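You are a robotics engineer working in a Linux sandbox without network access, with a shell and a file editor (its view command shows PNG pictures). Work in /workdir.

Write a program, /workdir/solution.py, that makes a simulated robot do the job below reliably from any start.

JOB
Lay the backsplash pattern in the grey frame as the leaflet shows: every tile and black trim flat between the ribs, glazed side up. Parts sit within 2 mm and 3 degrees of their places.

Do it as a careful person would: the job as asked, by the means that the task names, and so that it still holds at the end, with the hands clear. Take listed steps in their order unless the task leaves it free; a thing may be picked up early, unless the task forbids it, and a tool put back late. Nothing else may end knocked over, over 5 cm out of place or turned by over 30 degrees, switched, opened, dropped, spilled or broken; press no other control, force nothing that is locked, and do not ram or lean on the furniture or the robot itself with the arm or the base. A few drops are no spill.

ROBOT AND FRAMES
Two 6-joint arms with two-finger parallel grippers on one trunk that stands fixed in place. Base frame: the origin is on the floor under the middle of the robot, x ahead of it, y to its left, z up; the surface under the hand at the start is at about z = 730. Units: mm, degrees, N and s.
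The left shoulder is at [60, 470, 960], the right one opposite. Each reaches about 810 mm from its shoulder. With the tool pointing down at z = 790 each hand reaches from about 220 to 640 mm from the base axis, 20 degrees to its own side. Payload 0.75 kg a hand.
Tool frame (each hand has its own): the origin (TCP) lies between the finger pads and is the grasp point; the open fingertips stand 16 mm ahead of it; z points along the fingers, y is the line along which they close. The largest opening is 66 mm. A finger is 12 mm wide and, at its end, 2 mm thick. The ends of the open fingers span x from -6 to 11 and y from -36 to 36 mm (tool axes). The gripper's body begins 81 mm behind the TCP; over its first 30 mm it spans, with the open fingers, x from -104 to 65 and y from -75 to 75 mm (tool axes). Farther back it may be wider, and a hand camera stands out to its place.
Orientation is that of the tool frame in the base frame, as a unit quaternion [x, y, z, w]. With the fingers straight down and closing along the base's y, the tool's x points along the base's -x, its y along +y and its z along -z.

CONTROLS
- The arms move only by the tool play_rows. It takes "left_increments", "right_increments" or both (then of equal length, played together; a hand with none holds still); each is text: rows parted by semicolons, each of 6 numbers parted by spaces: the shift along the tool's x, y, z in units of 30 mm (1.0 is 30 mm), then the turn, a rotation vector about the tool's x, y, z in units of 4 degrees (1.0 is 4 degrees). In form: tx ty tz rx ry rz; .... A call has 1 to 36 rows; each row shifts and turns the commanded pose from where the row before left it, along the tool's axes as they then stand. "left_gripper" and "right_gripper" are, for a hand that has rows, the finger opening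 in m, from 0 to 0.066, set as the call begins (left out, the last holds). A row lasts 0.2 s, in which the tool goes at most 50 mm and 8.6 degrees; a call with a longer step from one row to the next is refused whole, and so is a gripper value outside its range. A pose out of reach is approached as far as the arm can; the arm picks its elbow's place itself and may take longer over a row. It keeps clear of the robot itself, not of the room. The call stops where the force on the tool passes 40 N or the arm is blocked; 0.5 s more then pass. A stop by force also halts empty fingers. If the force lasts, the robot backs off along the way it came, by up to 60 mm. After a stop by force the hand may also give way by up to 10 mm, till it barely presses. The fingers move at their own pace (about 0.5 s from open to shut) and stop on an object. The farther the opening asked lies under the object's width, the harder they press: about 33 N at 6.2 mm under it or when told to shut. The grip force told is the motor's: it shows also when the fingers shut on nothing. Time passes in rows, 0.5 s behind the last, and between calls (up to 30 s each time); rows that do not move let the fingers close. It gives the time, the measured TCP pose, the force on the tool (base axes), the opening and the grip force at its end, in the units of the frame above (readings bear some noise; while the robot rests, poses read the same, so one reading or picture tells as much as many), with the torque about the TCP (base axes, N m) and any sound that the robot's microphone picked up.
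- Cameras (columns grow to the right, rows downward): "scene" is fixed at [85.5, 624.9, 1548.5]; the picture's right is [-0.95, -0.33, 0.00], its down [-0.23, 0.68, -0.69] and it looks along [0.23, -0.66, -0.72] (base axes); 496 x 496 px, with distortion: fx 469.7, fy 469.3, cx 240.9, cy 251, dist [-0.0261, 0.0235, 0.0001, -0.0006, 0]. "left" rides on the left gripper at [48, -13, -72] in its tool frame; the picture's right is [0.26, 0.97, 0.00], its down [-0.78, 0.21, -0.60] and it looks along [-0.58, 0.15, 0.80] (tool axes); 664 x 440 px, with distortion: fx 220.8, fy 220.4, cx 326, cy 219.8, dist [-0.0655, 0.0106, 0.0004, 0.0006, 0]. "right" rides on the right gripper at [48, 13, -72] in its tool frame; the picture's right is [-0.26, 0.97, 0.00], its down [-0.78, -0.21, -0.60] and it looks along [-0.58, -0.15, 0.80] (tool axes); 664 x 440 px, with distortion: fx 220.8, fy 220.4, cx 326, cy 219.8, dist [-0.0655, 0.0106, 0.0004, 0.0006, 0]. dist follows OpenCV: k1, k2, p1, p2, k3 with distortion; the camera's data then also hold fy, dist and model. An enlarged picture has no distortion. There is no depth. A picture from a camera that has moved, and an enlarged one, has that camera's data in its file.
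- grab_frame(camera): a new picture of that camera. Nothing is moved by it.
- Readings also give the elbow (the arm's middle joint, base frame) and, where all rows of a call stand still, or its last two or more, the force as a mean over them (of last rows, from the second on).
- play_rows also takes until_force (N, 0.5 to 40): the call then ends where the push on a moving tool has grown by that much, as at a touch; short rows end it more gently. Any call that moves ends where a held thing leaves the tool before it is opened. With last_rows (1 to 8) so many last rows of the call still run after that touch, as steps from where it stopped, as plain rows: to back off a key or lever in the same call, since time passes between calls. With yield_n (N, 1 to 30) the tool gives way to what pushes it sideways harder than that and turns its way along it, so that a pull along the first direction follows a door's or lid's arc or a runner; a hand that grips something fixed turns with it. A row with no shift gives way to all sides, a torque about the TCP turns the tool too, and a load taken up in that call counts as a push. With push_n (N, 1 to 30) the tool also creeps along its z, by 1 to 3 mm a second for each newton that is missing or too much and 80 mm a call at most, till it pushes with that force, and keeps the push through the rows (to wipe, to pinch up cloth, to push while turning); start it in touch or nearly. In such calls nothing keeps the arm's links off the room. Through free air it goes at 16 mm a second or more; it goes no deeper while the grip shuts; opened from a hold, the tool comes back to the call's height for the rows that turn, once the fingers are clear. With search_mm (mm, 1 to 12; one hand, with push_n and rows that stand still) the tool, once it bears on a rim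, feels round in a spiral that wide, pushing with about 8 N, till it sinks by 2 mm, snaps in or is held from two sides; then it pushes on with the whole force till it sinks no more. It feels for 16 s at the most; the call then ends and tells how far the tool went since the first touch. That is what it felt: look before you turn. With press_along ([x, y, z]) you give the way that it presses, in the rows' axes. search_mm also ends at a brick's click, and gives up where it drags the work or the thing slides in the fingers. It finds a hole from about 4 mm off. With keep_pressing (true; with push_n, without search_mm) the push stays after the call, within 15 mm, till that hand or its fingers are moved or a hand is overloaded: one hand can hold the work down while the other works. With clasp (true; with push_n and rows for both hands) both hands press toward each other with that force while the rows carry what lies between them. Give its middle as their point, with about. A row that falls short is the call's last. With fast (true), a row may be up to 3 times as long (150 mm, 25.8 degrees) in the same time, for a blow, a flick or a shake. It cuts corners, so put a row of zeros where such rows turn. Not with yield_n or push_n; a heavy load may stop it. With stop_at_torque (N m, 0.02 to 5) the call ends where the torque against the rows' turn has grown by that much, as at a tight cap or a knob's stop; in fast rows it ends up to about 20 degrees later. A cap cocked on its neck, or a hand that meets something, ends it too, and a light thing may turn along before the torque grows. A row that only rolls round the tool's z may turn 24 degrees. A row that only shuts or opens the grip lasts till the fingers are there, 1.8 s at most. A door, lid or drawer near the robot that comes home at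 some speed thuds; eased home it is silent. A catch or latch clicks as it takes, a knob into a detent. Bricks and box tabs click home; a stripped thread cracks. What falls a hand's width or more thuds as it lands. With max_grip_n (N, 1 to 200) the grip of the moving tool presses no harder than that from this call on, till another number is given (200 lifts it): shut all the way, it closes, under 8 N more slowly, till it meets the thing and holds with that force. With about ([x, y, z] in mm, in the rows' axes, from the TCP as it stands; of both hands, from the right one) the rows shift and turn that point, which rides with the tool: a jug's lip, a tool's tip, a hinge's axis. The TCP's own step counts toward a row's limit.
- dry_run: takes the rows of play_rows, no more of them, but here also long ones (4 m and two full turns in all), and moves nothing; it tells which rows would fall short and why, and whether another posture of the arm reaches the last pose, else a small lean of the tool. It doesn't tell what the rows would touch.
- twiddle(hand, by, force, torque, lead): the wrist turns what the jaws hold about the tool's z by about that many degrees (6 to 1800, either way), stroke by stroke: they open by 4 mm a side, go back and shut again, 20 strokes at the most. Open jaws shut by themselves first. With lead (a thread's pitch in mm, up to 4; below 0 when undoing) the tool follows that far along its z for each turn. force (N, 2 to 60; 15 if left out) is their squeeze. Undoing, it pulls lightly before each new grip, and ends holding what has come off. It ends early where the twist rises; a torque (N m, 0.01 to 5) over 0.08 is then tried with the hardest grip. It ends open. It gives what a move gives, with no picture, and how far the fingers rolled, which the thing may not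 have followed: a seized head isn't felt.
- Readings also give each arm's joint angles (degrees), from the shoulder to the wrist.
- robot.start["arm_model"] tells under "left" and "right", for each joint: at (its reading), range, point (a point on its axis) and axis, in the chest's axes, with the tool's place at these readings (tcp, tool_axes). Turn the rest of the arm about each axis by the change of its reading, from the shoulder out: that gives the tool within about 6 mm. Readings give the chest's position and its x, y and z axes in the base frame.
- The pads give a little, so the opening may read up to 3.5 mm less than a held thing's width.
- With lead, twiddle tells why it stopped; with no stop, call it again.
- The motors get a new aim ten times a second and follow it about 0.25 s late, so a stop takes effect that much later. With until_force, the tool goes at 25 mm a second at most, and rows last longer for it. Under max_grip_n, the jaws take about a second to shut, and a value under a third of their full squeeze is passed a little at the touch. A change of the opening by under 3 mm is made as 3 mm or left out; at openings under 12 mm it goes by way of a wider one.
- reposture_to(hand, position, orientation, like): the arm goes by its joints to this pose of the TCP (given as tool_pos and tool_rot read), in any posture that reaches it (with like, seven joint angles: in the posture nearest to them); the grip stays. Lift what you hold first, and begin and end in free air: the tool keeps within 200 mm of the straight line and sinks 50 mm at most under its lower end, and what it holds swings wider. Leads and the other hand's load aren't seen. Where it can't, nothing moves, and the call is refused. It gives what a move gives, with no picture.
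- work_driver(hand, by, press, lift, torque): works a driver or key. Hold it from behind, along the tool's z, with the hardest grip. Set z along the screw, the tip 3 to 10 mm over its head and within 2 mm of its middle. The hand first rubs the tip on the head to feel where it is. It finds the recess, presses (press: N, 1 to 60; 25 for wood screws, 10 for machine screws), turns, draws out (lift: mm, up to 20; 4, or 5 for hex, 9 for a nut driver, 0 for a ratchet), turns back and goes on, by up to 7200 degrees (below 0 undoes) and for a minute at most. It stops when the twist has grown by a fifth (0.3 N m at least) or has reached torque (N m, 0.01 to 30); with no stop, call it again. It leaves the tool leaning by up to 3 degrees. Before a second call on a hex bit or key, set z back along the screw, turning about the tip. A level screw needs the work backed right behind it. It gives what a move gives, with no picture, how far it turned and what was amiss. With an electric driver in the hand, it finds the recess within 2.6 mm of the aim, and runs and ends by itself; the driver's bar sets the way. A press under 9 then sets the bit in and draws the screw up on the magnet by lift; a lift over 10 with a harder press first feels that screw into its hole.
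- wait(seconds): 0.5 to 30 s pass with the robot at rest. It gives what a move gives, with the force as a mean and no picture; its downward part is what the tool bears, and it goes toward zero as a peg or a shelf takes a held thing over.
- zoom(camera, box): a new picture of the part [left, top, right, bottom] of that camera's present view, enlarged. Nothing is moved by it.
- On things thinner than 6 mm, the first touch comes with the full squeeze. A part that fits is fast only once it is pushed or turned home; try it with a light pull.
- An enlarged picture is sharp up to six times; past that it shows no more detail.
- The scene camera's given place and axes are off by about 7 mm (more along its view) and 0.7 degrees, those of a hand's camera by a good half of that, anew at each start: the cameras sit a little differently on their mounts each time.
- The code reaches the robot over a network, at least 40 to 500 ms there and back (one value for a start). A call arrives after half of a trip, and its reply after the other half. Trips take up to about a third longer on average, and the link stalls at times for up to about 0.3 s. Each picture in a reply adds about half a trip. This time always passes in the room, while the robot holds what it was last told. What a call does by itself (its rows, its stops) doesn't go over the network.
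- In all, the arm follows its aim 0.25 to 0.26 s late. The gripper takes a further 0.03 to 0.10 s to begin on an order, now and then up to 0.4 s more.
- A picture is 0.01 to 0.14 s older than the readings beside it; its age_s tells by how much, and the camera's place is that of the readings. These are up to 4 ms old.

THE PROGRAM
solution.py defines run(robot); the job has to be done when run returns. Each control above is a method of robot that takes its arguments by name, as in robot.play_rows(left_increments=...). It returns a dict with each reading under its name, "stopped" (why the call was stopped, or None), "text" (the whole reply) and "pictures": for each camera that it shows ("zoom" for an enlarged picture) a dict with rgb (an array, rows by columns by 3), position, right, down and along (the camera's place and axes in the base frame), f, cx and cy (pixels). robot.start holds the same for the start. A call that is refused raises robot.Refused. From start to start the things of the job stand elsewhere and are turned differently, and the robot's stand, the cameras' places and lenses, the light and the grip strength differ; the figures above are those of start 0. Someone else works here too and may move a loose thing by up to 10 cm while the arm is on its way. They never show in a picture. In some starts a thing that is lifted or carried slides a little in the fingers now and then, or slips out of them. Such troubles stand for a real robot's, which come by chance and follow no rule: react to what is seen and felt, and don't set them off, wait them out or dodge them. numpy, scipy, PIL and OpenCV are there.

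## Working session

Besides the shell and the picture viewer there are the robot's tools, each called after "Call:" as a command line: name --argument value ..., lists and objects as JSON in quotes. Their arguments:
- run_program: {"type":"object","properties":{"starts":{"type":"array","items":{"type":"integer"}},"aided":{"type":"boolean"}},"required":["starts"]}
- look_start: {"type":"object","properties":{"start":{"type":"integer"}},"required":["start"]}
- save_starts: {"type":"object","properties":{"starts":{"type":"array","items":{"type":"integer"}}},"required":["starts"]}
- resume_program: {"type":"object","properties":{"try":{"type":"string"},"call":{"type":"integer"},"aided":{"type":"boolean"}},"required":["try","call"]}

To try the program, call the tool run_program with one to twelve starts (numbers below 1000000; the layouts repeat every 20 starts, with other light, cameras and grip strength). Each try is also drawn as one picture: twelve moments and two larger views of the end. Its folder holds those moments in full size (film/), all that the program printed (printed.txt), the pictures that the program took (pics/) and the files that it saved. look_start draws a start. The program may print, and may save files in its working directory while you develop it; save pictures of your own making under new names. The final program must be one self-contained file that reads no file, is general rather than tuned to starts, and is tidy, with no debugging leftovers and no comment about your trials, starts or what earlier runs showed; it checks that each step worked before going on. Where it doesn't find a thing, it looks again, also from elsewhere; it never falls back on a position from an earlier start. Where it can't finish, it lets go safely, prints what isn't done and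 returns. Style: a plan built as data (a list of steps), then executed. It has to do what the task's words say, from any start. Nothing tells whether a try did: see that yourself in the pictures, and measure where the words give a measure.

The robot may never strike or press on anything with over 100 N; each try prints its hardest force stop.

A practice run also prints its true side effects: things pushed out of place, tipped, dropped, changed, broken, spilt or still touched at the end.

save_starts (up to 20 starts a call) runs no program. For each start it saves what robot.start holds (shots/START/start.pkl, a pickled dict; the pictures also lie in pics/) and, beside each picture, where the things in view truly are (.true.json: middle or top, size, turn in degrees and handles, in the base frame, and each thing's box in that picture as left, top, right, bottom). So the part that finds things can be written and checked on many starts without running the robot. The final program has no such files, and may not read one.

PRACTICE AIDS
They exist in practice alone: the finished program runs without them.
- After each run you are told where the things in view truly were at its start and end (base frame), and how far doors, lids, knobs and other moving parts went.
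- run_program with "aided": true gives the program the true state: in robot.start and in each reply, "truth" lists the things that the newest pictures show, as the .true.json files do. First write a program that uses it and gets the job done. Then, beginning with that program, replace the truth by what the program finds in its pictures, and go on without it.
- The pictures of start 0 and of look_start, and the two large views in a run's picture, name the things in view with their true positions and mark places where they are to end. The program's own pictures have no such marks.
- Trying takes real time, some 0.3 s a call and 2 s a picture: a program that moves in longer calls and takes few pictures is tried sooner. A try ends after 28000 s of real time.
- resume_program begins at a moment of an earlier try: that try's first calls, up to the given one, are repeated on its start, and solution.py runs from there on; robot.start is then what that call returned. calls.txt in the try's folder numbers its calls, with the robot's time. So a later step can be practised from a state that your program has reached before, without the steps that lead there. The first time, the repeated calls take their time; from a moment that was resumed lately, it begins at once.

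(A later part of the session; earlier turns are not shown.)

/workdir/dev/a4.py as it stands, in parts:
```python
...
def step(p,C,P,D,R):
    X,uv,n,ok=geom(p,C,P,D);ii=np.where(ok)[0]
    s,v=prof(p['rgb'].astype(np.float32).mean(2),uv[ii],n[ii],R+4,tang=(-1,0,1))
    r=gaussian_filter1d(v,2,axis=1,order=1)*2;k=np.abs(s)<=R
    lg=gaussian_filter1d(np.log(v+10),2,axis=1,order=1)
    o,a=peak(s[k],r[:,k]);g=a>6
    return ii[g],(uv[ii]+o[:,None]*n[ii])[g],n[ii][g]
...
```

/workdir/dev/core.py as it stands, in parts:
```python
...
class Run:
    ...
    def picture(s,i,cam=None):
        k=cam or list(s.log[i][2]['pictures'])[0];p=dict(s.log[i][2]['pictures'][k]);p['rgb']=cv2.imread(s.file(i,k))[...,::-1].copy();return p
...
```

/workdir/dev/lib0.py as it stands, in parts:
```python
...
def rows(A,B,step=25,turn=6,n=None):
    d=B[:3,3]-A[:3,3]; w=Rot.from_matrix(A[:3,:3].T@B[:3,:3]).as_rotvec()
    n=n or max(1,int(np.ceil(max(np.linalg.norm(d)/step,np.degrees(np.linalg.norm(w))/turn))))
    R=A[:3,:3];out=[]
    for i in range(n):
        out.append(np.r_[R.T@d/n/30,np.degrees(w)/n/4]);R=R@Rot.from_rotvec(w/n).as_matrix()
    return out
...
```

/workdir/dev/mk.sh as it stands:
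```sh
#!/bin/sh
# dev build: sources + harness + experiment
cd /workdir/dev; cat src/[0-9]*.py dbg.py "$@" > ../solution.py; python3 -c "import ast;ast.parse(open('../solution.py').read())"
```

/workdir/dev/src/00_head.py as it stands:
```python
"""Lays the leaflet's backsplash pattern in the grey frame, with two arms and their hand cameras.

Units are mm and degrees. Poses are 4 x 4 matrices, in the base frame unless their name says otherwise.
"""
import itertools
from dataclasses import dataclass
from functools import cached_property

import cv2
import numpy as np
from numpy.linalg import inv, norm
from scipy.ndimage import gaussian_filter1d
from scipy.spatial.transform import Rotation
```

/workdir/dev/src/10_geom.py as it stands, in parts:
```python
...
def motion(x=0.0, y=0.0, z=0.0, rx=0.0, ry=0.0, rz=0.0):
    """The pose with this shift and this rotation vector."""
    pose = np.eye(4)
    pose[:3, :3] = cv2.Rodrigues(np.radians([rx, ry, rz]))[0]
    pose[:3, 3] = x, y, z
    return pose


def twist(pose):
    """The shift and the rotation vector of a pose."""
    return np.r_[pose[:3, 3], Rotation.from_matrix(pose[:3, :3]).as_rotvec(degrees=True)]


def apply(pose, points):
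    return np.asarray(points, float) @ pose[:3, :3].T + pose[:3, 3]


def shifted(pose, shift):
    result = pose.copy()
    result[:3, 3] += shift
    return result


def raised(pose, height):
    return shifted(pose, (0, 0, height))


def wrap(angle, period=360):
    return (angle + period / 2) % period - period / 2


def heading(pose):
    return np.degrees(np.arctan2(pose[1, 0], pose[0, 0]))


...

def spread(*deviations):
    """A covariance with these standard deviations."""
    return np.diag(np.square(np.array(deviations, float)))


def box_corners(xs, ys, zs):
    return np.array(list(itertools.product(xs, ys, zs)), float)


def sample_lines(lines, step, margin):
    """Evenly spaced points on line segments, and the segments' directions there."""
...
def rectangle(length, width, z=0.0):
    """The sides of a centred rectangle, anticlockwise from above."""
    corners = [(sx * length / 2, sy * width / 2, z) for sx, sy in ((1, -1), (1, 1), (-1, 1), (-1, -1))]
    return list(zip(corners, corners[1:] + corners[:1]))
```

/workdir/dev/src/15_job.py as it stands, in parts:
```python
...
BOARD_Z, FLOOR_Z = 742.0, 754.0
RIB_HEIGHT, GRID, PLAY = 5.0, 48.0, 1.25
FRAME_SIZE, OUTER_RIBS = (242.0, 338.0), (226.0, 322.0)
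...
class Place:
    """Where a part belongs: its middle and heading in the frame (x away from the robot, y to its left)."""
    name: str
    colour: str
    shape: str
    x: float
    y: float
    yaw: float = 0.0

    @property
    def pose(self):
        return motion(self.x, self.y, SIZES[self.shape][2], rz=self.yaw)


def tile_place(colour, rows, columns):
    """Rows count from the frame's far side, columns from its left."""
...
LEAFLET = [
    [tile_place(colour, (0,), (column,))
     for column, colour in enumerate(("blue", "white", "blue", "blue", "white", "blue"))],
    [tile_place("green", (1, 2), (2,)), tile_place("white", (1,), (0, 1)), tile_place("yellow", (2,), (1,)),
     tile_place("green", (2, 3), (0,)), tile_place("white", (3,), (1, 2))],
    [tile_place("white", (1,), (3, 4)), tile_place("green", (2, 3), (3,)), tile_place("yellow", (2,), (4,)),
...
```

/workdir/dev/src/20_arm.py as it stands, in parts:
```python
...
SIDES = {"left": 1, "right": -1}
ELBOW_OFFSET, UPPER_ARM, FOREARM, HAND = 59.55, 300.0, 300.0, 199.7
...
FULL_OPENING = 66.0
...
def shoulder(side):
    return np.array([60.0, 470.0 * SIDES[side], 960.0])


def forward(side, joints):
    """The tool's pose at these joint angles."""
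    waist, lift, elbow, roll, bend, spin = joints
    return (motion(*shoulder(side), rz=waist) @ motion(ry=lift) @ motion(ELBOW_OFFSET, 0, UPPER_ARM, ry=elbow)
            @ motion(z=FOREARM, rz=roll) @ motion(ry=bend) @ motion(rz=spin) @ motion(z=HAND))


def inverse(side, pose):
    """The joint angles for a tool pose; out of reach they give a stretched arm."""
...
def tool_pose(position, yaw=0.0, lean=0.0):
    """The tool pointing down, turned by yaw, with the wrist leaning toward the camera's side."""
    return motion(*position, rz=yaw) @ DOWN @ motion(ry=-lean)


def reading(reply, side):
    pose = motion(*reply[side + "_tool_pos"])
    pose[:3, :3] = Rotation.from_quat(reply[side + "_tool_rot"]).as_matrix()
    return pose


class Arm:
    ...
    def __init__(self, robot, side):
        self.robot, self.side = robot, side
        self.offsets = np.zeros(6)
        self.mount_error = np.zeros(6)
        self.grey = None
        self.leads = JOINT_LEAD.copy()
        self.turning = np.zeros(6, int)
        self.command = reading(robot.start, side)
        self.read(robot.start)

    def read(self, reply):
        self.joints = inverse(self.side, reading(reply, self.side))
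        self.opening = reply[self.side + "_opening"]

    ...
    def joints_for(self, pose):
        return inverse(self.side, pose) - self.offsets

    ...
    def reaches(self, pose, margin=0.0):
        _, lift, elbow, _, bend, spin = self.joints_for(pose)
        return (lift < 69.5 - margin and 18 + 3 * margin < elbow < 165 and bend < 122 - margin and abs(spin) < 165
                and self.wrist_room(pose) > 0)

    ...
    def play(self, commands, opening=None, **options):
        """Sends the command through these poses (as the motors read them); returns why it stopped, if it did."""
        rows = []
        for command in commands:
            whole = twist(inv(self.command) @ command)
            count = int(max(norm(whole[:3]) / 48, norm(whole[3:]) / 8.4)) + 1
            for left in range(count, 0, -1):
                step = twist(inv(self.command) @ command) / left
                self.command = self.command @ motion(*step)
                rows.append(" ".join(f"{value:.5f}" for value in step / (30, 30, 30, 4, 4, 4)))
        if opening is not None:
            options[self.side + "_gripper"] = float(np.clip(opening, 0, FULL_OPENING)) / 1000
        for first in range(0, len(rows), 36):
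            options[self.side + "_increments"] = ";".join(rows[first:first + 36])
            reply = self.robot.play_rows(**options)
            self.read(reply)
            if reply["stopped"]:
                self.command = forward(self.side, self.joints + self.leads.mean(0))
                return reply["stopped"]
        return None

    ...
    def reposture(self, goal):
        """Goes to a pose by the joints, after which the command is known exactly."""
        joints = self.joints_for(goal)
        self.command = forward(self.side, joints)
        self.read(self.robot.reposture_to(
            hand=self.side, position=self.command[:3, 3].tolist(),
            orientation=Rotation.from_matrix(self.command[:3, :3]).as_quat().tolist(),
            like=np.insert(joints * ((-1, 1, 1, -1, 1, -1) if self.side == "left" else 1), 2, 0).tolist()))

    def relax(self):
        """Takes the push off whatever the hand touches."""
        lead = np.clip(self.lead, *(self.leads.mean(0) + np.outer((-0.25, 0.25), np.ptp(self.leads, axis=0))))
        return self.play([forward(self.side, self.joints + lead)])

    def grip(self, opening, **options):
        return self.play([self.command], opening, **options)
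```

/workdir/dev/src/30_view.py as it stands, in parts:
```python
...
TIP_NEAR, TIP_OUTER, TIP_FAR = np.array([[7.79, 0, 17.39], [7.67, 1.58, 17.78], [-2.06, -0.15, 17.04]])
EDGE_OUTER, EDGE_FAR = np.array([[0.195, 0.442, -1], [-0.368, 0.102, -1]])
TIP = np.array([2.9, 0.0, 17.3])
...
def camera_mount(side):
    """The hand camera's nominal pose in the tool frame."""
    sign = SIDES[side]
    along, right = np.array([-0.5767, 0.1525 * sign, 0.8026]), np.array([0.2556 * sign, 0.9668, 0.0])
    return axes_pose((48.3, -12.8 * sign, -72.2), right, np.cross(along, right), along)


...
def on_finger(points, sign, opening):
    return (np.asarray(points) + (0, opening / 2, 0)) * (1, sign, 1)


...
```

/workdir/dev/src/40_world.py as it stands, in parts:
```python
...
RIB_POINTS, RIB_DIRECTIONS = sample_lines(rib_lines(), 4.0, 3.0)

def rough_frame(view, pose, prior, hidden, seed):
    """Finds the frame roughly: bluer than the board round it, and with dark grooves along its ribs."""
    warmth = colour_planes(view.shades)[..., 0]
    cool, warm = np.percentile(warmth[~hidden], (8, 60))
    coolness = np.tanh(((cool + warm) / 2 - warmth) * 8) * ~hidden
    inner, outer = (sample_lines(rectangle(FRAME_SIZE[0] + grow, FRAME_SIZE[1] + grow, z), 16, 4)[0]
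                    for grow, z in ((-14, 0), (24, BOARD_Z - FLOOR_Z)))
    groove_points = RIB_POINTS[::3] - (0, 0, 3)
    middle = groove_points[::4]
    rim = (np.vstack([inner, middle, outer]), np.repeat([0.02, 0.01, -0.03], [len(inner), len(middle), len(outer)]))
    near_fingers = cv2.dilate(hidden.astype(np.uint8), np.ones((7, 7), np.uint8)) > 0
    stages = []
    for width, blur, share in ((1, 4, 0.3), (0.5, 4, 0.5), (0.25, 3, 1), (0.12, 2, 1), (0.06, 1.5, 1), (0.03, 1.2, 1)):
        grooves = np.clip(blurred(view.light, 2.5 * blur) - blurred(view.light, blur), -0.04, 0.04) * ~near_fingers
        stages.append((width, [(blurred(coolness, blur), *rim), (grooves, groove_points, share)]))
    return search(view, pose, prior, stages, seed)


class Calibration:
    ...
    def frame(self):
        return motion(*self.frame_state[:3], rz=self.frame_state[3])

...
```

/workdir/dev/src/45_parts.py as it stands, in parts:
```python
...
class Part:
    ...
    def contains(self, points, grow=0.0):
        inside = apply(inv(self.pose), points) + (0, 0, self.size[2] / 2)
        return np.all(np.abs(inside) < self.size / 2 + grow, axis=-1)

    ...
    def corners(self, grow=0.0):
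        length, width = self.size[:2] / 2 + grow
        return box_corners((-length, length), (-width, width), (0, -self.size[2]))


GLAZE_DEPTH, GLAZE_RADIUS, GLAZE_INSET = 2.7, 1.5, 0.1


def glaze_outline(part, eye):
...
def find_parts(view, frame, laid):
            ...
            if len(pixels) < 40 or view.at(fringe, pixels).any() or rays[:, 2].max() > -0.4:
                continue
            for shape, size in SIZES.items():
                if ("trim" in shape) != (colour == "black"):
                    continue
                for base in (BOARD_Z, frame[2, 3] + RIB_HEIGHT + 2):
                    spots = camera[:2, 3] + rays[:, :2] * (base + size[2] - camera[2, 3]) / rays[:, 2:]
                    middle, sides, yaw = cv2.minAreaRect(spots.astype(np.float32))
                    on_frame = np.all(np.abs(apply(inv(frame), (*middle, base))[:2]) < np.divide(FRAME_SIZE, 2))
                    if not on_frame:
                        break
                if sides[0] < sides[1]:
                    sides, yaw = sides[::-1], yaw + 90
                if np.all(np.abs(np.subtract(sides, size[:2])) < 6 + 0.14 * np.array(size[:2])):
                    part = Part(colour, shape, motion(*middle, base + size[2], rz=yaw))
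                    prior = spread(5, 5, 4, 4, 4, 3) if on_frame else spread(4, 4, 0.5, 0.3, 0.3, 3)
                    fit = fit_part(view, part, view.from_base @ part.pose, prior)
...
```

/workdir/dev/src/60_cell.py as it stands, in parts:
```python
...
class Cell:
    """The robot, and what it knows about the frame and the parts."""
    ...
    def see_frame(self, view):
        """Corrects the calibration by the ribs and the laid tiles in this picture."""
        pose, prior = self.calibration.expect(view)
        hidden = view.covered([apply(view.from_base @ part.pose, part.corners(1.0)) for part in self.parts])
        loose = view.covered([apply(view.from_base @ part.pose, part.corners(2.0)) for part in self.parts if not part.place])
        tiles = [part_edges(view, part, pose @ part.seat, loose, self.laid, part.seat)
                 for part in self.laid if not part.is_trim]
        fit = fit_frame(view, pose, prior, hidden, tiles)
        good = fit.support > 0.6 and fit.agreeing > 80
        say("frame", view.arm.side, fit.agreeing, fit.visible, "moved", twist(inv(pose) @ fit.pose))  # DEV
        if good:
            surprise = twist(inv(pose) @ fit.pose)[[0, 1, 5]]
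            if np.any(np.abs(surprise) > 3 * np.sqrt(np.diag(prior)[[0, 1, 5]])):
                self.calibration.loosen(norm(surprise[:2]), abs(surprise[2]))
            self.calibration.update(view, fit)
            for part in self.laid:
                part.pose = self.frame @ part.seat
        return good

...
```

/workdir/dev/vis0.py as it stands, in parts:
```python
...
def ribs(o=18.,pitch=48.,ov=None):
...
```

View /workdir/v/a.png

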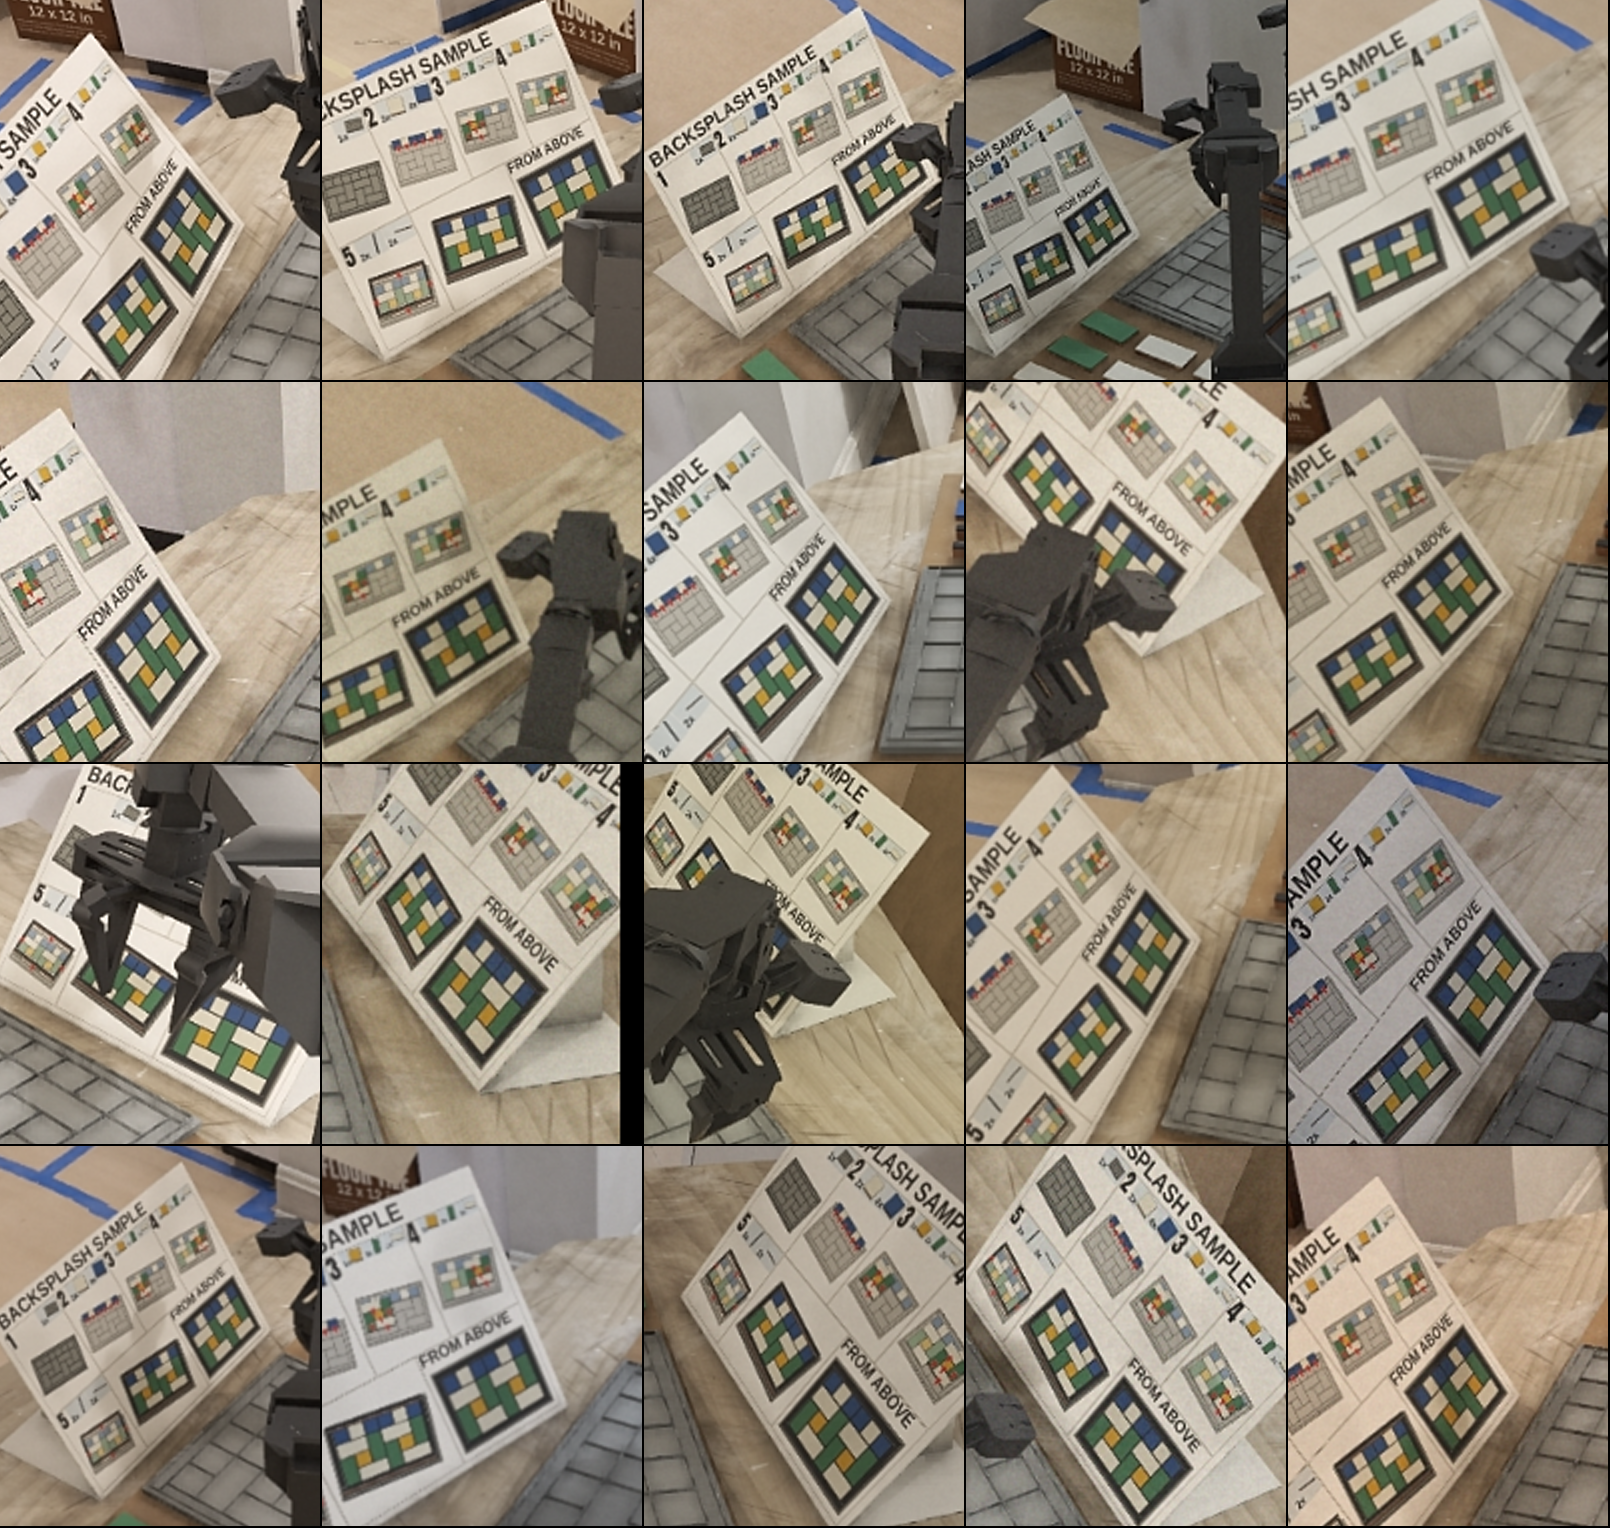

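```bash
cd /workdir/dev; sed -i 's/part\.seat/part.place.pose/g' src/60_cell.py; cat > e9.py <<'E'
def main(robot):
    c=Cell(robot)
    for arm in c.arms.values(): arm.reposture(tool_pose((340, 440 * SIDES[arm.side], 930)))
    def ok(arm,P):
        T=arm.command;rows=[]
        for Q in (shifted(P,(60,0,70)),raised(P,35),P):
            rows.append(' '.join(f'{v:.4f}' for v in twist(inv(T)@Q)/(30,30,30,4,4,4)));T=Q
        return robot.dry_run(**{arm.side+'_increments':';'.join(rows)})
    for side,y in (('right',-60),('left',40)):
        arm=c.arms[side]
        for yaw in (90,-90):
          for lean in (0,20):
            out=[]
            for roll in (0,10,15,20,25,30,35):
                lo,hi=140,260
                for k in range(6):
                    x=(lo+hi)/2;P=motion(x,y,756.5,ry=roll)@tool_pose((0,0,0),yaw,lean)@motion(*-TIP)
                    r=ok(arm,P)
                    if 'fall short' in r['text']: lo=x;t=r['text']
                    else: hi=x;g=r
                out.append(round(hi))
            print(side,yaw,lean,out,inverse(side,P),t[:300])
    print(g)
E
./mk.sh e9.py
```

```text
(no output)
```

Call:
run_program --starts '[0]' --aided true

```text
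start 0: the program ran to its end; ended at 41 s after 338 calls; force stops 0; side effects: none; picture: runs/013_start0/film.png
truly, at the start (base frame, mm): setting frame middle [405.0, -60.0, 750.0], turned -90.0 degrees; long tile middle [355.0, 179.0, 748.0], turned 3.0 degrees; long tile middle [355.0, 345.0, 748.0], turned -2.0 degrees; long tile middle [473.0, 262.0, 748.0], turned 0.0 degrees; long tile middle [237.0, 179.0, 748.0], turned 2.0 degrees; square tile middle [396.0, -371.0, 748.0], turned -119.0 degrees; long tile middle [355.0, 262.0, 748.0], turned 3.0 degrees; long tile middle [473.0, 179.0, 748.0], turned -2.0 degrees; long tile middle [237.0, 262.0, 748.0], turned 0.0 degrees; long tile middle [473.0, 345.0, 748.0], turned 2.0 degrees; square tile middle [315.0, -465.0, 748.0], turned -93.0 degrees; square tile middle [235.0, -385.0, 748.0], turned -87.0 degrees; square tile middle [395.0, -465.0, 748.0], turned -92.0 degrees; square tile middle [485.0, -373.0, 748.0], turned 118.0 degrees; square tile middle [235.0, -465.0, 748.0], turned -88.0 degrees; square tile middle [475.0, -465.0, 748.0], turned -93.0 degrees
truly, at the end (base frame, mm): setting frame middle [405.0, -60.0, 750.0], turned -90.0 degrees; long tile middle [355.0, 179.0, 748.0], turned 3.0 degrees; long tile middle [355.0, 345.0, 748.0], turned -2.0 degrees; long tile middle [473.0, 262.0, 748.0], turned 0.0 degrees; long tile middle [237.0, 179.0, 748.0], turned 2.0 degrees; square tile middle [396.0, -371.0, 748.0], turned -119.0 degrees; long tile middle [355.0, 262.0, 748.0], turned 3.0 degrees; long tile middle [473.0, 179.0, 748.0], turned -2.0 degrees; long tile middle [237.0, 262.0, 748.0], turned 0.0 degrees; long tile middle [473.0, 345.0, 748.0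], turned 2.0 degrees; square tile middle [315.0, -465.0, 748.0], turned -93.0 degrees; square tile middle [235.0, -385.0, 748.0], turned -87.0 degrees; square tile middle [395.0, -465.0, 748.0], turned -92.0 degrees; square tile middle [485.0, -373.0, 748.0], turned 118.0 degrees; square tile middle [235.0, -465.0, 748.0], turned -88.0 degrees; square tile middle [475.0, -465.0, 748.0], turned -93.0 degrees
r posture reaches the last pose from here; it does with the tool turned by [-3.0, 14.0, -4.0] degrees about the base axes)
{'stopped': None, 'text': 'every row is in reach', 'every row is in reach': '', 'truth': [{'name': 'setting frame', 'centre': [405.0, -60.0, 750.0], 'size': [338.0, 242.0, 17.0], 'yaw': -90.0, 'tilt': 0, 'foot_top_z': [742.0, 759.0]}, {'name': 'long tile', 'centre': [355.0, 179.0, 748.0], 'size': [93.0, 45.0, 12.0], 'yaw': 3.0, 'tilt': 0, 'foot_top_z': [742.0, 754.0]}, {'name': 'long tile', 'centre': [355.0, 345.0, 748.0], 'size': [93.0, 45.0, 12.0], 'yaw': -2.0, 'tilt': 0, 'foot_top_z': [742.0, 754.0]}, {'name': 'long tile', 'centre': [473.0, 262.0, 748.0], 'size': [93.0, 45.0, 12.0], 'yaw': 0.0, 'tilt': 0, 'foot_top_z': [742.0, 754.0]}, {'name': 'long tile', 'centre': [237.0, 179.0, 748.0], 'size': [93.0, 45.0, 12.0], 'yaw': 2.0, 'tilt': 0, 'foot_top_z': [742.0, 754.0]}, {'name': 'square tile', 'centre': [396.0, -371.0, 748.0], 'size': [45.0, 45.0, 12.0], 'yaw': -119.0, 'tilt': 0, 'foot_top_z': [742.0, 754.0]}, {'name': 'long tile', 'centre': [355.0, 262.0, 748.0], 'size': [93.0, 45.0, 12.0], 'yaw': 3.0, 'tilt': 0, 'foot_top_z': [742.0, 754.0]}, {'name': 'long tile', 'centre': [473.0, 179.0, 748.0], 'size': [93.0, 45.0, 12.0], 'yaw': -2.0, 'tilt': 0, 'foot_top_z': [742.0, 754.0]}, {'name': 'long tile', 'centre': [237.0, 262.0, 748.0], 'size': [93.0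, 45.0, 12.0], 'yaw': 0.0, 'tilt': 0, 'foot_top_z': [742.0, 754.0]}, {'name': 'long tile', 'centre': [473.0, 345.0, 748.0], 'size': [93.0, 45.0, 12.0], 'yaw': 2.0, 'tilt': 0, 'foot_top_z': [742.0, 754.0]}, {'name': 'square tile', 'centre': [315.0, -465.0, 748.0], 'size': [45.0, 45.0, 12.0], 'yaw': -93.0, 'tilt': 0, 'foot_top_z': [742.0, 754.0]}, {'name': 'square tile', 'centre': [235.0, -385.0, 748.0], 'size': [45.0, 45.0, 12.0], 'yaw': -87.0, 'tilt': 0, 'foot_top_z': [742.0, 754.0]}, {'name': 'square tile', 'centre': [395.0, -465.0, 748.0], 'size': [45.0, 45.0, 12.0], 'yaw': -92.0, 'tilt': 0, 'foot_top_z': [742.0, 754.0]}, {'name': 'square tile', 'centre': [485.0, -373.0, 748.0], 'size': [45.0, 45.0, 12.0], 'yaw': 118.0, 'tilt': 0, 'foot_top_z': [742.0, 754.0]}, {'name': 'square tile', 'centre': [235.0, -465.0, 748.0], 'size': [45.0, 45.0, 12.0], 'yaw': -88.0, 'tilt': 0, 'foot_top_z': [742.0, 754.0]}, {'name': 'square tile', 'centre': [475.0, -465.0, 748.0], 'size': [45.0, 45.0, 12.0], 'yaw': -93.0, 'tilt': 0, 'foot_top_z': [742.0, 754.0]}], 'pictures': {}}
calls 338 real s 47 robot s 4.0
```

```bash
cd /workdir/runs; head -n 8 013_*/printed.txt | cut -c1-330
```

```text
right 90 0 [239, 226, 221, 215, 211, 209, 208] [ 56.81  46.79  81.96  29.88  74.47 -47.36] right hand would fall short: row 3 (row 3: the arm would meet the robot's body; short by 21.0 mm and 0.0 degrees; no clear posture reaches the last pose from here; it does with the tool turned by [-9.0, 11.0, 6.0] degrees about the base ax
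right 90 20 [239, 228, 224, 219, 213, 211, 209] [ 51.75  39.6  100.12  49.24  56.97 -65.93] right hand would fall short: row 3 (row 3: the arm would meet the robot's body; short by 20.0 mm and 0.0 degrees; no clear posture reaches the last pose from here; it does with the tool turned by [-12.0, 0.0, 9.0] degrees about the base a
right -90 0 [239, 226, 221, 215, 211, 209, 208] [ 56.44  46.04  83.53  29.83  73.9  131.96] right hand would fall short: row 3 (row 3: the arm would meet the robot's body; short by 20.0 mm and 0.0 degrees; no clear posture reaches the last pose from here; it does with the tool turned by [0.0, 15.0, 0.0] degrees about the base ax
right -90 20 [239, 228, 222, 219, 213, 211, 209] [ 61.    58.31  60.06  17.94  97.32 141.16] right hand would fall short: row 3 (row 3: the arm would meet the robot's body; short by 20.0 mm and 0.0 degrees; no clear posture reaches the last pose from here; it does with the tool turned by [7.0, 10.0, -9.0] degrees about the base 
left 90 0 [239, 226, 221, 215, 211, 209, 208] [ -57.69   48.69   77.96  -29.98   75.94 -134.35] left hand would fall short: row 3 (row 3: the arm would meet the robot's body; short by 21.0 mm and 0.0 degrees; no clear posture reaches the last pose from here; it does with the tool turned by [-9.0, 11.0, 6.0] degrees about the bas
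left 90 20 [239, 228, 222, 219, 213, 211, 260] [ -57.81   70.8    34.28  -17.05  110.88 -142.36] left hand would fall short: row 1, 2 (row 1: joint 2, 5 at its end (1 is at the shoulder); short by 27.0 mm and 6.0 degrees; no clear posture reaches the last pose from here; it does with the tool turned by [-11.0, -10.0, 3.0] degree
left -90 0 [239, 226, 221, 215, 211, 209, 208] [-58.04  49.5   76.26 -30.02  76.57  44.94] left hand would fall short: row 3 (row 3: the arm would meet the robot's body; short by 21.0 mm and 0.0 degrees; no clear posture reaches the last pose from here; it does with the tool turned by [0.0, 15.0, 0.0] degrees about the base axes
left -90 20 [239, 228, 224, 219, 213, 211, 209] [-53.33  41.57  95.76 -48.83  57.74  62.97] left hand would fall short: row 3 (row 3: the arm would meet the robot's body; short by 20.0 mm and 0.0 degrees; no clear posture reaches the last pose from here; it does with the tool turned by [-3.0, 14.0, -4.0] degrees about the base a
```

```bash
cd /workdir/dev; cat > e9.py <<'E'
def main(robot):
    c=Cell(robot)
    for arm in c.arms.values(): arm.reposture(tool_pose((340, 440 * SIDES[arm.side], 930)))
    def ok(arm,P):
        T=arm.command;rows=[]
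        for Q in (shifted(P,(60,0,70)),raised(P,35),P):
            rows.append(' '.join(f'{v:.4f}' for v in twist(inv(T)@Q)/(30,30,30,4,4,4)));T=Q
        return robot.dry_run(**{arm.side+'_increments':';'.join(rows)})
    arm=c.arms['right']
    def scan(y,z,yaw):
        out=[]
        for roll in (-10,0,10,20,30,40):
            lo,hi=140,268
            for k in range(6):
                x=(lo+hi)/2;P=motion(x,y,z,ry=roll)@tool_pose((0,0,0),yaw,0)@motion(*-TIP)
                if 'fall short' in ok(arm,P)['text']: lo=x
                else: hi=x
            out.append(round(hi))
        print(round(arm.opening),y,z,yaw,out)
    arm.grip(28)
    for yaw in (90,70,45,20,0,110,135,180): scan(-120,756.5,yaw)
    for y in (-60,-200): scan(y,756.5,90)
    for z in (747,775): scan(-120,z,90);scan(-120,z,0)
    arm.grip(66)
    scan(-120,756.5,90);scan(-120,756.5,0)
E
./mk.sh e9.py
```

```text
(no output)
```

Call:
run_program --starts '[0]' --aided true

```text
start 0: the program ran to its end; ended at 70 s after 580 calls; force stops 0; side effects: none; picture: runs/014_start0/film.png
truly, at the start (base frame, mm): setting frame middle [405.0, -60.0, 750.0], turned -90.0 degrees; long tile middle [355.0, 179.0, 748.0], turned 3.0 degrees; long tile middle [355.0, 345.0, 748.0], turned -2.0 degrees; long tile middle [473.0, 262.0, 748.0], turned 0.0 degrees; long tile middle [237.0, 179.0, 748.0], turned 2.0 degrees; square tile middle [396.0, -371.0, 748.0], turned -119.0 degrees; long tile middle [355.0, 262.0, 748.0], turned 3.0 degrees; long tile middle [473.0, 179.0, 748.0], turned -2.0 degrees; long tile middle [237.0, 262.0, 748.0], turned 0.0 degrees; long tile middle [473.0, 345.0, 748.0], turned 2.0 degrees; square tile middle [315.0, -465.0,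 748.0], turned -93.0 degrees; square tile middle [235.0, -385.0, 748.0], turned -87.0 degrees; square tile middle [395.0, -465.0, 748.0], turned -92.0 degrees; square tile middle [485.0, -373.0, 748.0], turned 118.0 degrees; square tile middle [235.0, -465.0, 748.0], turned -88.0 degrees; square tile middle [475.0, -465.0, 748.0], turned -93.0 degrees
truly, at the end (base frame, mm): setting frame middle [405.0, -60.0, 750.0], turned -90.0 degrees; long tile middle [355.0, 179.0, 748.0], turned 3.0 degrees; long tile middle [355.0, 345.0, 748.0], turned -2.0 degrees; long tile middle [473.0, 262.0, 748.0], turned 0.0 degrees; long tile middle [237.0, 179.0, 748.0], turned 2.0 degrees; square tile middle [396.0, -371.0, 748.0], turned -119.0 degrees; long tile middle [355.0, 262.0, 748.0], turned 3.0 degrees; long tile middle [473.0, 179.0, 748.0], turned -2.0 degrees; long tile middle [237.0, 262.0, 748.0], turned 0.0 degrees; long tile middle [473.0, 345.0, 748.0], turned 2.0 degrees; square tile middle [315.0, -465.0, 748.0], turned -93.0 degrees; square tile middle [235.0, -385.0, 748.0], turned -87.0 degrees; square tile middle [395.0, -465.0, 748.0], turned -92.0 degrees; square tile middle [485.0, -373.0, 748.0], turned 118.0 degrees; square tile middle [235.0, -465.0, 748.0], turned -88.0 degrees; square tile middle [475.0, -465.0, 748.0], turned -93.0 degrees
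28 -120 756.5 90 [234, 220, 208, 198, 194, 190]
28 -120 756.5 70 [266, 226, 214, 200, 194, 192]
28 -120 756.5 45 [236, 224, 212, 200, 192, 190]
28 -120 756.5 20 [246, 216, 204, 192, 188, 188]
28 -120 756.5 0 [246, 204, 192, 184, 184, 184]
28 -120 756.5 110 [238, 226, 212, 202, 192, 190]
28 -120 756.5 135 [238, 228, 214, 202, 192, 190]
28 -120 756.5 180 [220, 208, 196, 182, 182, 182]
28 -60 756.5 90 [234, 220, 208, 198, 194, 190]
28 -200 756.5 90 [234, 220, 208, 198, 194, 190]
28 -120 747 90 [268, 222, 208, 198, 194, 190]
28 -120 747 0 [256, 204, 192, 184, 184, 182]
28 -120 775 90 [230, 218, 208, 198, 194, 192]
28 -120 775 0 [214, 198, 186, 186, 184, 184]
66 -120 756.5 90 [254, 240, 228, 216, 210, 206]
66 -120 756.5 0 [246, 204, 192, 184, 184, 184]
calls 580 real s 88 robot s 61.6
```

```bash
cd /workdir/dev; cp -r src src_old; python3 - <<'E'
import re
s=open('src/20_arm.py').read()
s=s[:s.index('    def relax(self):')]+s[s.index('    def grip(self'):]
s=s.replace('''        self.command = reading(robot.start, side)
''','''        self.command, self.command_known = reading(robot.start, side), True
''')
s=s.replace('''                self.command = forward(self.side, self.joints + self.leads.mean(0))
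''','''                self.command, self.command_known = forward(self.side, self.joints + self.leads.mean(0)), False
''')
s=s.replace('''        self.command = forward(self.side, joints)
''','''        self.command, self.command_known = forward(self.side, joints), True
''')
open('src/20_arm.py','w').write(s)
s=open('src/00_head.py').read()
s=s.replace('import itertools\n','import itertools\nfrom collections import Counter\n')
open('src/00_head.py','w').write(s)
s=open('src/15_job.py').read()
s+='PLACES = list(itertools.chain(*LEAFLET))\n'
s=s.replace('''    @property
    def pose(self):''','''    @property
    def kind(self):
        return self.colour, self.shape

    @property
    def pose(self):''')
open('src/15_job.py','w').write(s)
s=open('src/45_parts.py').read()
s=s.replace('''    @property
    def size(self):''','''    @property
    def kind(self):
        return self.colour, self.shape

    @property
    def size(self):''')
s=s.replace('''        return box_corners((-length, length), (-width, width), (0, -self.size[2]))
''','''        return box_corners((-length, length), (-width, width), (0, -self.size[2]))

    def error(self, seat):
        """Its pose in that of a seat, with whichever turn of the seat is nearest."""
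        return min((inv(seat @ motion(rz=turn)) @ self.pose for turn in self.turns), key=lambda pose: abs(heading(pose)))
''')
open('src/45_parts.py','w').write(s)
E
cat > src/50_plan.py <<'E'


# ---------------------------------------------------------------- choosing grips

HAND_BULK = np.vstack([box_corners((-100, 65), (-75, 75), (-81, -111)), box_corners((-45, 45), (-95, 95), (-115,)),
                       box_corners((-50, 50), (-50, 50), (-HAND,))])
HAND_UNDERSIDE = box_corners((-104, 0, 65), (-75, -35, 0, 35, 75), (-81,))
FINGER_OUTSIDE = np.array([corner + height * np.array(edge) for height in (0, 6, 14)
                           for corner, edge in ((TIP_OUTER, EDGE_OUTER), (TIP_FAR + (0, 1.7, 0), (-0.37, 0.44, -1)))])
KNUCKLE = box_corners((-20, 30), (26,), (-55,))
# The robot keeps its hands in front of its chest, and their low parts in front of its base.
CHEST_FRONT, BASE_FRONT, BASE_TOP = 125.0, 183.0, 840.0
PICK_HOVER, LAY_HOVER = 32.0, 16.0
LEANS = (0, 8, 16, 22, 27, 31, 35, 38)
HANDOVER_COST, RETRY_COST = 40.0, 25.0


def both_fingers(points, opening):
    return np.vstack([on_finger(points, sign, opening) for sign in (1, -1)])


def clear_of_trunk(arm, pose, opening=FULL_OPENING, margin=0.0):
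    as_read = forward(arm.side, arm.joints_for(pose))
    low = apply(as_read, np.vstack([both_fingers(np.vstack([KNUCKLE, FINGER_OUTSIDE]), opening), HAND_UNDERSIDE]))
    return (apply(as_read, HAND_BULK)[:, 0].min() > CHEST_FRONT + margin
            and not np.any((low[:, 0] < BASE_FRONT + margin) & (low[:, 2] < BASE_TOP)))


def viewpoint(arm, target, distance, yaw=0.0):
    """A pose within reach from which the camera sees the target in the clear part of its picture."""
    aim = camera_mount(arm.side)[:3, 3] + distance * np.array([-0.2, 0.0, 0.98])
    bearing = np.degrees(np.arctan2(*(target - shoulder(arm.side))[1::-1]))
    options = [(abs(lean) + 25 * swing, tool_pose(target, yaw + swing * wrap(bearing - yaw), lean) @ motion(*-aim))
               for lean in range(-20, 55, 5) for swing in (0, 0.25, 0.5, 0.75, 1)]
    poses = [pose for _, pose in sorted(options, key=lambda option: option[0])]
    return next((pose for pose in poses if arm.reaches(pose, 4) and clear_of_trunk(arm, pose, margin=30)), None)


@dataclass(frozen=True)
class Grip:
    """A pinch across a part's width: the tool's lean along the part and its roll across it, how far off the middle
    it is, and how much wider than the part the fingers come down."""
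    lean: float
    offset: float
    roll: float = 0.0
    room: float = 14.0

    @property
    def cost(self):
        return self.lean + 0.25 * abs(self.offset) + 2 * abs(self.roll) + 5 * (14 - self.room)

    def tool_in_part(self, part):
        pose = motion(rx=self.roll) @ tool_pose((0, 0, 0), lean=self.lean)
        (x, y, _), lowest = apply(pose, TIP), apply(pose, [TIP_NEAR, TIP_FAR])[:, 2].min()
        return shifted(pose, (self.offset - x, -y, -lowest - (7.5 if part.is_trim else 5.0)))


def grips(part):
    """The grips with which a part can be laid."""
    offsets = {"short trim": (0, -45), "long trim": (0, -55, -110)}.get(part.shape, (0,))
    return sorted((Grip(lean, offset) for lean in LEANS for offset in offsets), key=lambda grip: grip.cost)


def cramped_grips(part):
    """Grips for fetching a part that lies close to the robot or to other parts."""
    rolls = (0, 10, -10, 15, -15, 20, -20, 26, -26) if part.is_trim else (0,)
    offsets = (0, 25, -25) if part.shape == "long" else (0,)
    return [Grip(lean, offset, roll, 8.0) for lean in (0, 16, 27) for offset in offsets for roll in rolls]


@dataclass
class Entry:
    """How a part enters its place: tipped, one corner first, and then drawn into that corner of the ribs."""
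    seat: np.ndarray
    toward: np.ndarray
    roll: float
    pitch: float
    slack: np.ndarray

    @property
    def direction(self):
        """Toward which corner of the frame the part is drawn."""
        return tuple(np.round(self.seat[:2, :2] @ self.toward))

    def corner(self, part):
        return part.size * (*self.toward / 2, -1)

    def pose(self, part, gap):
        """The part's pose in the frame with its low corner this far from home: along, across and above."""
        corner = self.corner(part)
        return (self.seat @ motion(*corner + np.multiply(gap, (*-self.toward, 1)), -self.toward[1] * self.roll,
                                   self.toward[0] * self.pitch) @ motion(*-corner))


@dataclass
class Step:
    """One arm takes a part, turned so in its grip, and lays it by an entry or puts it down at a rest."""
    cost: float
    arm: Arm
    part: Part
    grip: Grip
    turn: float
    entry: Entry = None
    rest: np.ndarray = None


class Planner:
    """Chooses arms and grips that are within reach and clear of everything, for the parts as they lie."""

    def __init__(self, arms, frame, parts, failures):
        self.arms, self.frame, self.parts, self.failures = list(arms.values()), frame, parts, failures

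    def others(self, part):
        return [other for other in self.parts if other is not part]

    def fits(self, arm, pose, hover, part, room=None):
        opening = part.size[1] + (room or 14)
        if not (arm.reaches(pose, 1) and arm.reaches(raised(pose, hover), 0.5) and clear_of_trunk(arm, pose, opening)):
            return False
        body = apply(pose, HAND_UNDERSIDE)
        fingers = apply(pose, np.vstack([both_fingers(FINGER_OUTSIDE, width) for width in (part.size[1], opening)]))
        return body[:, 2].min() > self.frame[2, 3] + RIB_HEIGHT + 8 and not any(
            other.contains(body, 8).any() or room and other.contains(fingers, 1.0).any() for other in self.others(part))

    def pick_turn(self, arm, part, pose, grip):
        """The best turn for taking the part at this pose with this grip, or None."""
        tools = {turn: pose @ motion(rz=turn) @ grip.tool_in_part(part) for turn in part.turns}
        turns = sorted(tools, key=lambda turn: abs(arm.joints_for(tools[turn])[5]))
        return next((turn for turn in turns if self.fits(arm, tools[turn], PICK_HOVER, part, grip.room)), None)

    def grip_cost(self, arm, grip):
        return grip.cost + RETRY_COST * self.failures[arm.side, grip]

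    def entries(self, part, place):
        """The ways into a place, with their costs."""
        length, width, height = part.size
        laid = [other for other in self.others(part) if other.place]
        for turn, end, side in itertools.product(part.turns, (1, -1), (1, -1)):
            seat, toward = place.pose @ motion(rz=turn), np.array([end, side])

            def taken(xs, ys):
                spots = apply(self.frame @ seat, box_corners(xs, ys, (6 - height,)))
                return any(other.contains(spots).any() for other in laid)

            low_side, high_side = (taken((-length / 4, length / 4), (sign * (width / 2 + 8),)) for sign in (side, -side))
            high_end = taken((-end * (length / 2 + 8),), (0,))
            along = 1.5 if high_end else 3.5
            if not part.is_trim:
                for roll in (10, 13, 17, 21)[high_side:]:
                    yield (1.5 * (roll - 10) + 15 * high_end + 60 * low_side,
                           Entry(seat, toward, roll, np.degrees(3.8 / length), np.array([along, 3.0 - high_side])))
            elif seat[:2, 1] @ seat[:2, 3] * side < 0:
                for roll in (12, 15, 18, 22):
                    yield (2 * (roll - 12) + 10 * high_end + 6 * (end < 0),
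                           Entry(seat, toward, roll, np.degrees(3.0 / length), np.array([along, 3.5])))

    def ways_in(self, arm, part, place):
        """For each grip with which this arm can lay the part: the cost, the grip and the best entry."""
        entries = sorted(((cost + RETRY_COST * self.failures[arm.side, entry.direction], entry)
                          for cost, entry in self.entries(part, place)), key=first)
        ways = []
        for grip in grips(part):
            options = []
            for cost, entry in entries:
                tool = self.frame @ entry.pose(part, (*entry.slack, 0)) @ grip.tool_in_part(part)
                if (not options or cost < options[0][0]) and self.fits(arm, tool, LAY_HOVER + 20, part):
                    _, lift, elbow, _, _, spin = arm.joints_for(tool)
                    strain = abs(spin) / 15 + max(0.0, 40 - elbow) / 2 + max(0.0, lift - 66) * 2
                    options = sorted(options + [(cost + strain, entry)], key=first)
            if options:
                ways.append((options[0][0] + self.grip_cost(arm, grip), grip, options[0][1]))
        return sorted(ways, key=first)

    def rests(self, part, arms):
        """Poses in which the part lies firm and level: farther out on the board, or on the ribs and laid tiles."""
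        others = self.others(part)
        tops = [apply(other.pose, sample_lines(rectangle(*other.size[:2] - 6), 6.0, 0.0)[0]) for other in others]
        support = np.vstack([apply(self.frame, RIB_POINTS), *tops])
        outline = sample_lines(rectangle(*part.size[:2] + 24, -part.size[2]), 8.0, 0.0)[0]
        obstacles = [other for other in others if other.is_trim or not other.place]
        for shift in (40, 30, 20) if part.pose[2, 3] < BOARD_Z + part.size[2] + 5 else ():
            pose = shifted(part.pose, (shift, 0, 0))
            border = apply(pose, outline)
            if not over_frame(self.frame, border).any() and not any(other.contains(border, 3).any() for other in others):
                yield pose
        yaws = (0, 90) if part.is_trim else range(0, 90 if part.shape == "square" else 180, 15)
        spots = [self.frame @ motion(x, y, rz=yaw) for x in range(-84, 61, 12) for y in range(-120, 121, 12) for yaw in yaws]
        for spot in sorted(spots, key=lambda spot: max(norm(spot[:2, 3] - shoulder(arm.side)[:2]) for arm in arms)):
            below = apply(inv(spot), support)
            margins = (np.abs(below[:, :2]) - part.size[:2] / 2).max(1)
            height = below[margins < 12, 2].max(initial=0.0)
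            firm = below[(margins < -2) & (below[:, 2] > height - 2), :2].astype(np.float32)
            if len(firm) > 2 and cv2.pointPolygonTest(cv2.convexHull(firm), (0.0, 0.0), True) > min(8, part.size[1] / 4):
                pose = raised(spot, height + part.size[2])
                if not any(other.contains(apply(pose, outline), 3).any() for other in obstacles):
                    yield pose

    def handover(self, giver, taker, candidates, ways):
        """The step, if there is one, that puts one of these parts where the taker can grip it in one of its ways."""
        picks = [(self.grip_cost(giver, grip), grip, part, turn)
                 for part in candidates for grip in grips(part) + cramped_grips(part)
                 for turn in [self.pick_turn(giver, part, part.pose, grip)] if turn is not None]
        if not picks:
            return []
        part, best = min(picks, key=first)[2], []
        for count, rest in enumerate(self.rests(part, (giver, taker))):
            if count > (60 if best else 300):
                break
            onward = next((cost for cost, grip, _ in ways if self.pick_turn(taker, part, rest, grip) is not None), np.inf)
            for cost, grip, picked, turn in sorted(picks, key=first):
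                if HANDOVER_COST + cost + onward >= (best[0].cost if best else np.inf):
                    break
                rest_turn = self.pick_turn(giver, part, rest, grip) if picked is part else None
                if rest_turn is not None:
                    best = [Step(HANDOVER_COST + cost + onward, giver, part, grip, turn, rest=rest @ motion(rz=rest_turn))]
        return best

    def next_step(self, candidates, place):
        """The best step toward filling a place with one of these parts, or None."""
        ways = {arm: self.ways_in(arm, candidates[0], place) for arm in self.arms}
        steps = [Step(cost + norm((part.pose - self.frame)[:2, 3]) / 100, arm, part, grip, turn, entry)
                 for arm in self.arms for cost, grip, entry in ways[arm] for part in candidates
                 for turn in [self.pick_turn(arm, part, part.pose, grip)] if turn is not None]
        for taker, giver in itertools.product(self.arms, self.arms):
            if ways[taker] and all(ways[taker][0][0] + HANDOVER_COST < step.cost for step in steps):
                steps += self.handover(giver, taker, candidates, ways[taker][:3])
        return min(steps, key=lambda step: step.cost, default=None)
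E
python3 - <<'E'
s=open('/workdir/dev/src/10_geom.py').read()
s=s.replace('''def spread(''','''def first(items):
    return items[0]


def spread(''')
open('/workdir/dev/src/10_geom.py','w').write(s)
s=open('/workdir/dev/src/40_world.py').read()
s=s.replace('''def rough_frame(''','''def over_frame(frame, points):
    return np.all(np.abs(apply(inv(frame), points)[..., :2]) < np.divide(FRAME_SIZE, 2), axis=-1)


def rough_frame(''')
open('/workdir/dev/src/40_world.py','w').write(s)
s=open('/workdir/dev/src/45_parts.py').read()
s=s.replace("np.all(np.abs(apply(inv(frame), (*middle, base))[:2]) < np.divide(FRAME_SIZE, 2))","over_frame(frame, (*middle, base))")
open('/workdir/dev/src/45_parts.py','w').write(s)
E
cat t10.py
```

```text
from core import *
def world(fx,fy,fyaw=0):
    F=motion(fx,fy,754,rz=fyaw);P=[]
    def add(c,s,x,y,yaw=0): P.append(Part(c,s,motion(fx+x,fy+y,742+SIZES[s][2],rz=yaw)))
    for c,x,y in(('white',-168,239),('white',-50,239),('green',68,239),('green',-168,322),('white',-50,322),('green',68,322),('green',-50,405),('white',68,405)): add(c,'long',x,y)
    for c,x,y in(('blue',-170,-325),('blue',-90,-325),('yellow',-10,-325),('blue',70,-325),('blue',-170,-405),('yellow',-90,-405),('white',-10,-405),('white',70,-405)): add(c,'square',x,y)
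    for y in(-207,-253): add('black','short trim',-5,y)
    for x in(-156,-201): add('black','long trim',x,0,90)
    return F,P
if __name__=='__main__':
  arms={h:Arm(FakeRobot(shot(0)),h) for h in SIDES}
  for fx,fy in eval(sys.argv[1]):
    F,P=world(fx,fy);print('==',fx,fy)
    for place in itertools.chain(*LEAFLET):
        t=time.time();out='';c=[p for p in P if not p.place and (p.colour,p.shape)==(place.colour,place.shape)]
        for k in range(3):
            r=Planner(arms,F,P).route(c,place)
            if not r: out+=' NONE';c[0].pose=F@place.pose;c[0].place=place;break
            s=r[0];out+=f' | {s.action} {s.arm.side} lean {s.grip.lean} off {s.grip.offset}'
            if s.action=='lay':
                e=s.target;out+=f' roll {e.roll} yaw {heading(e.cell):.0f} to {e.toward} q {s.arm.joints_for(F@e.landing(s.part)@s.grip.tool_in_part(s.part)).round()}';s.part.pose=F@place.pose;s.part.place=place;break
            s.part.pose=s.target;out+=f' at {twist(inv(F)@s.target)[[0,1,2,5]].round()}';c=[s.part]
        print(f'{place.name:40s} {time.time()-t:4.1f}s',out)
```

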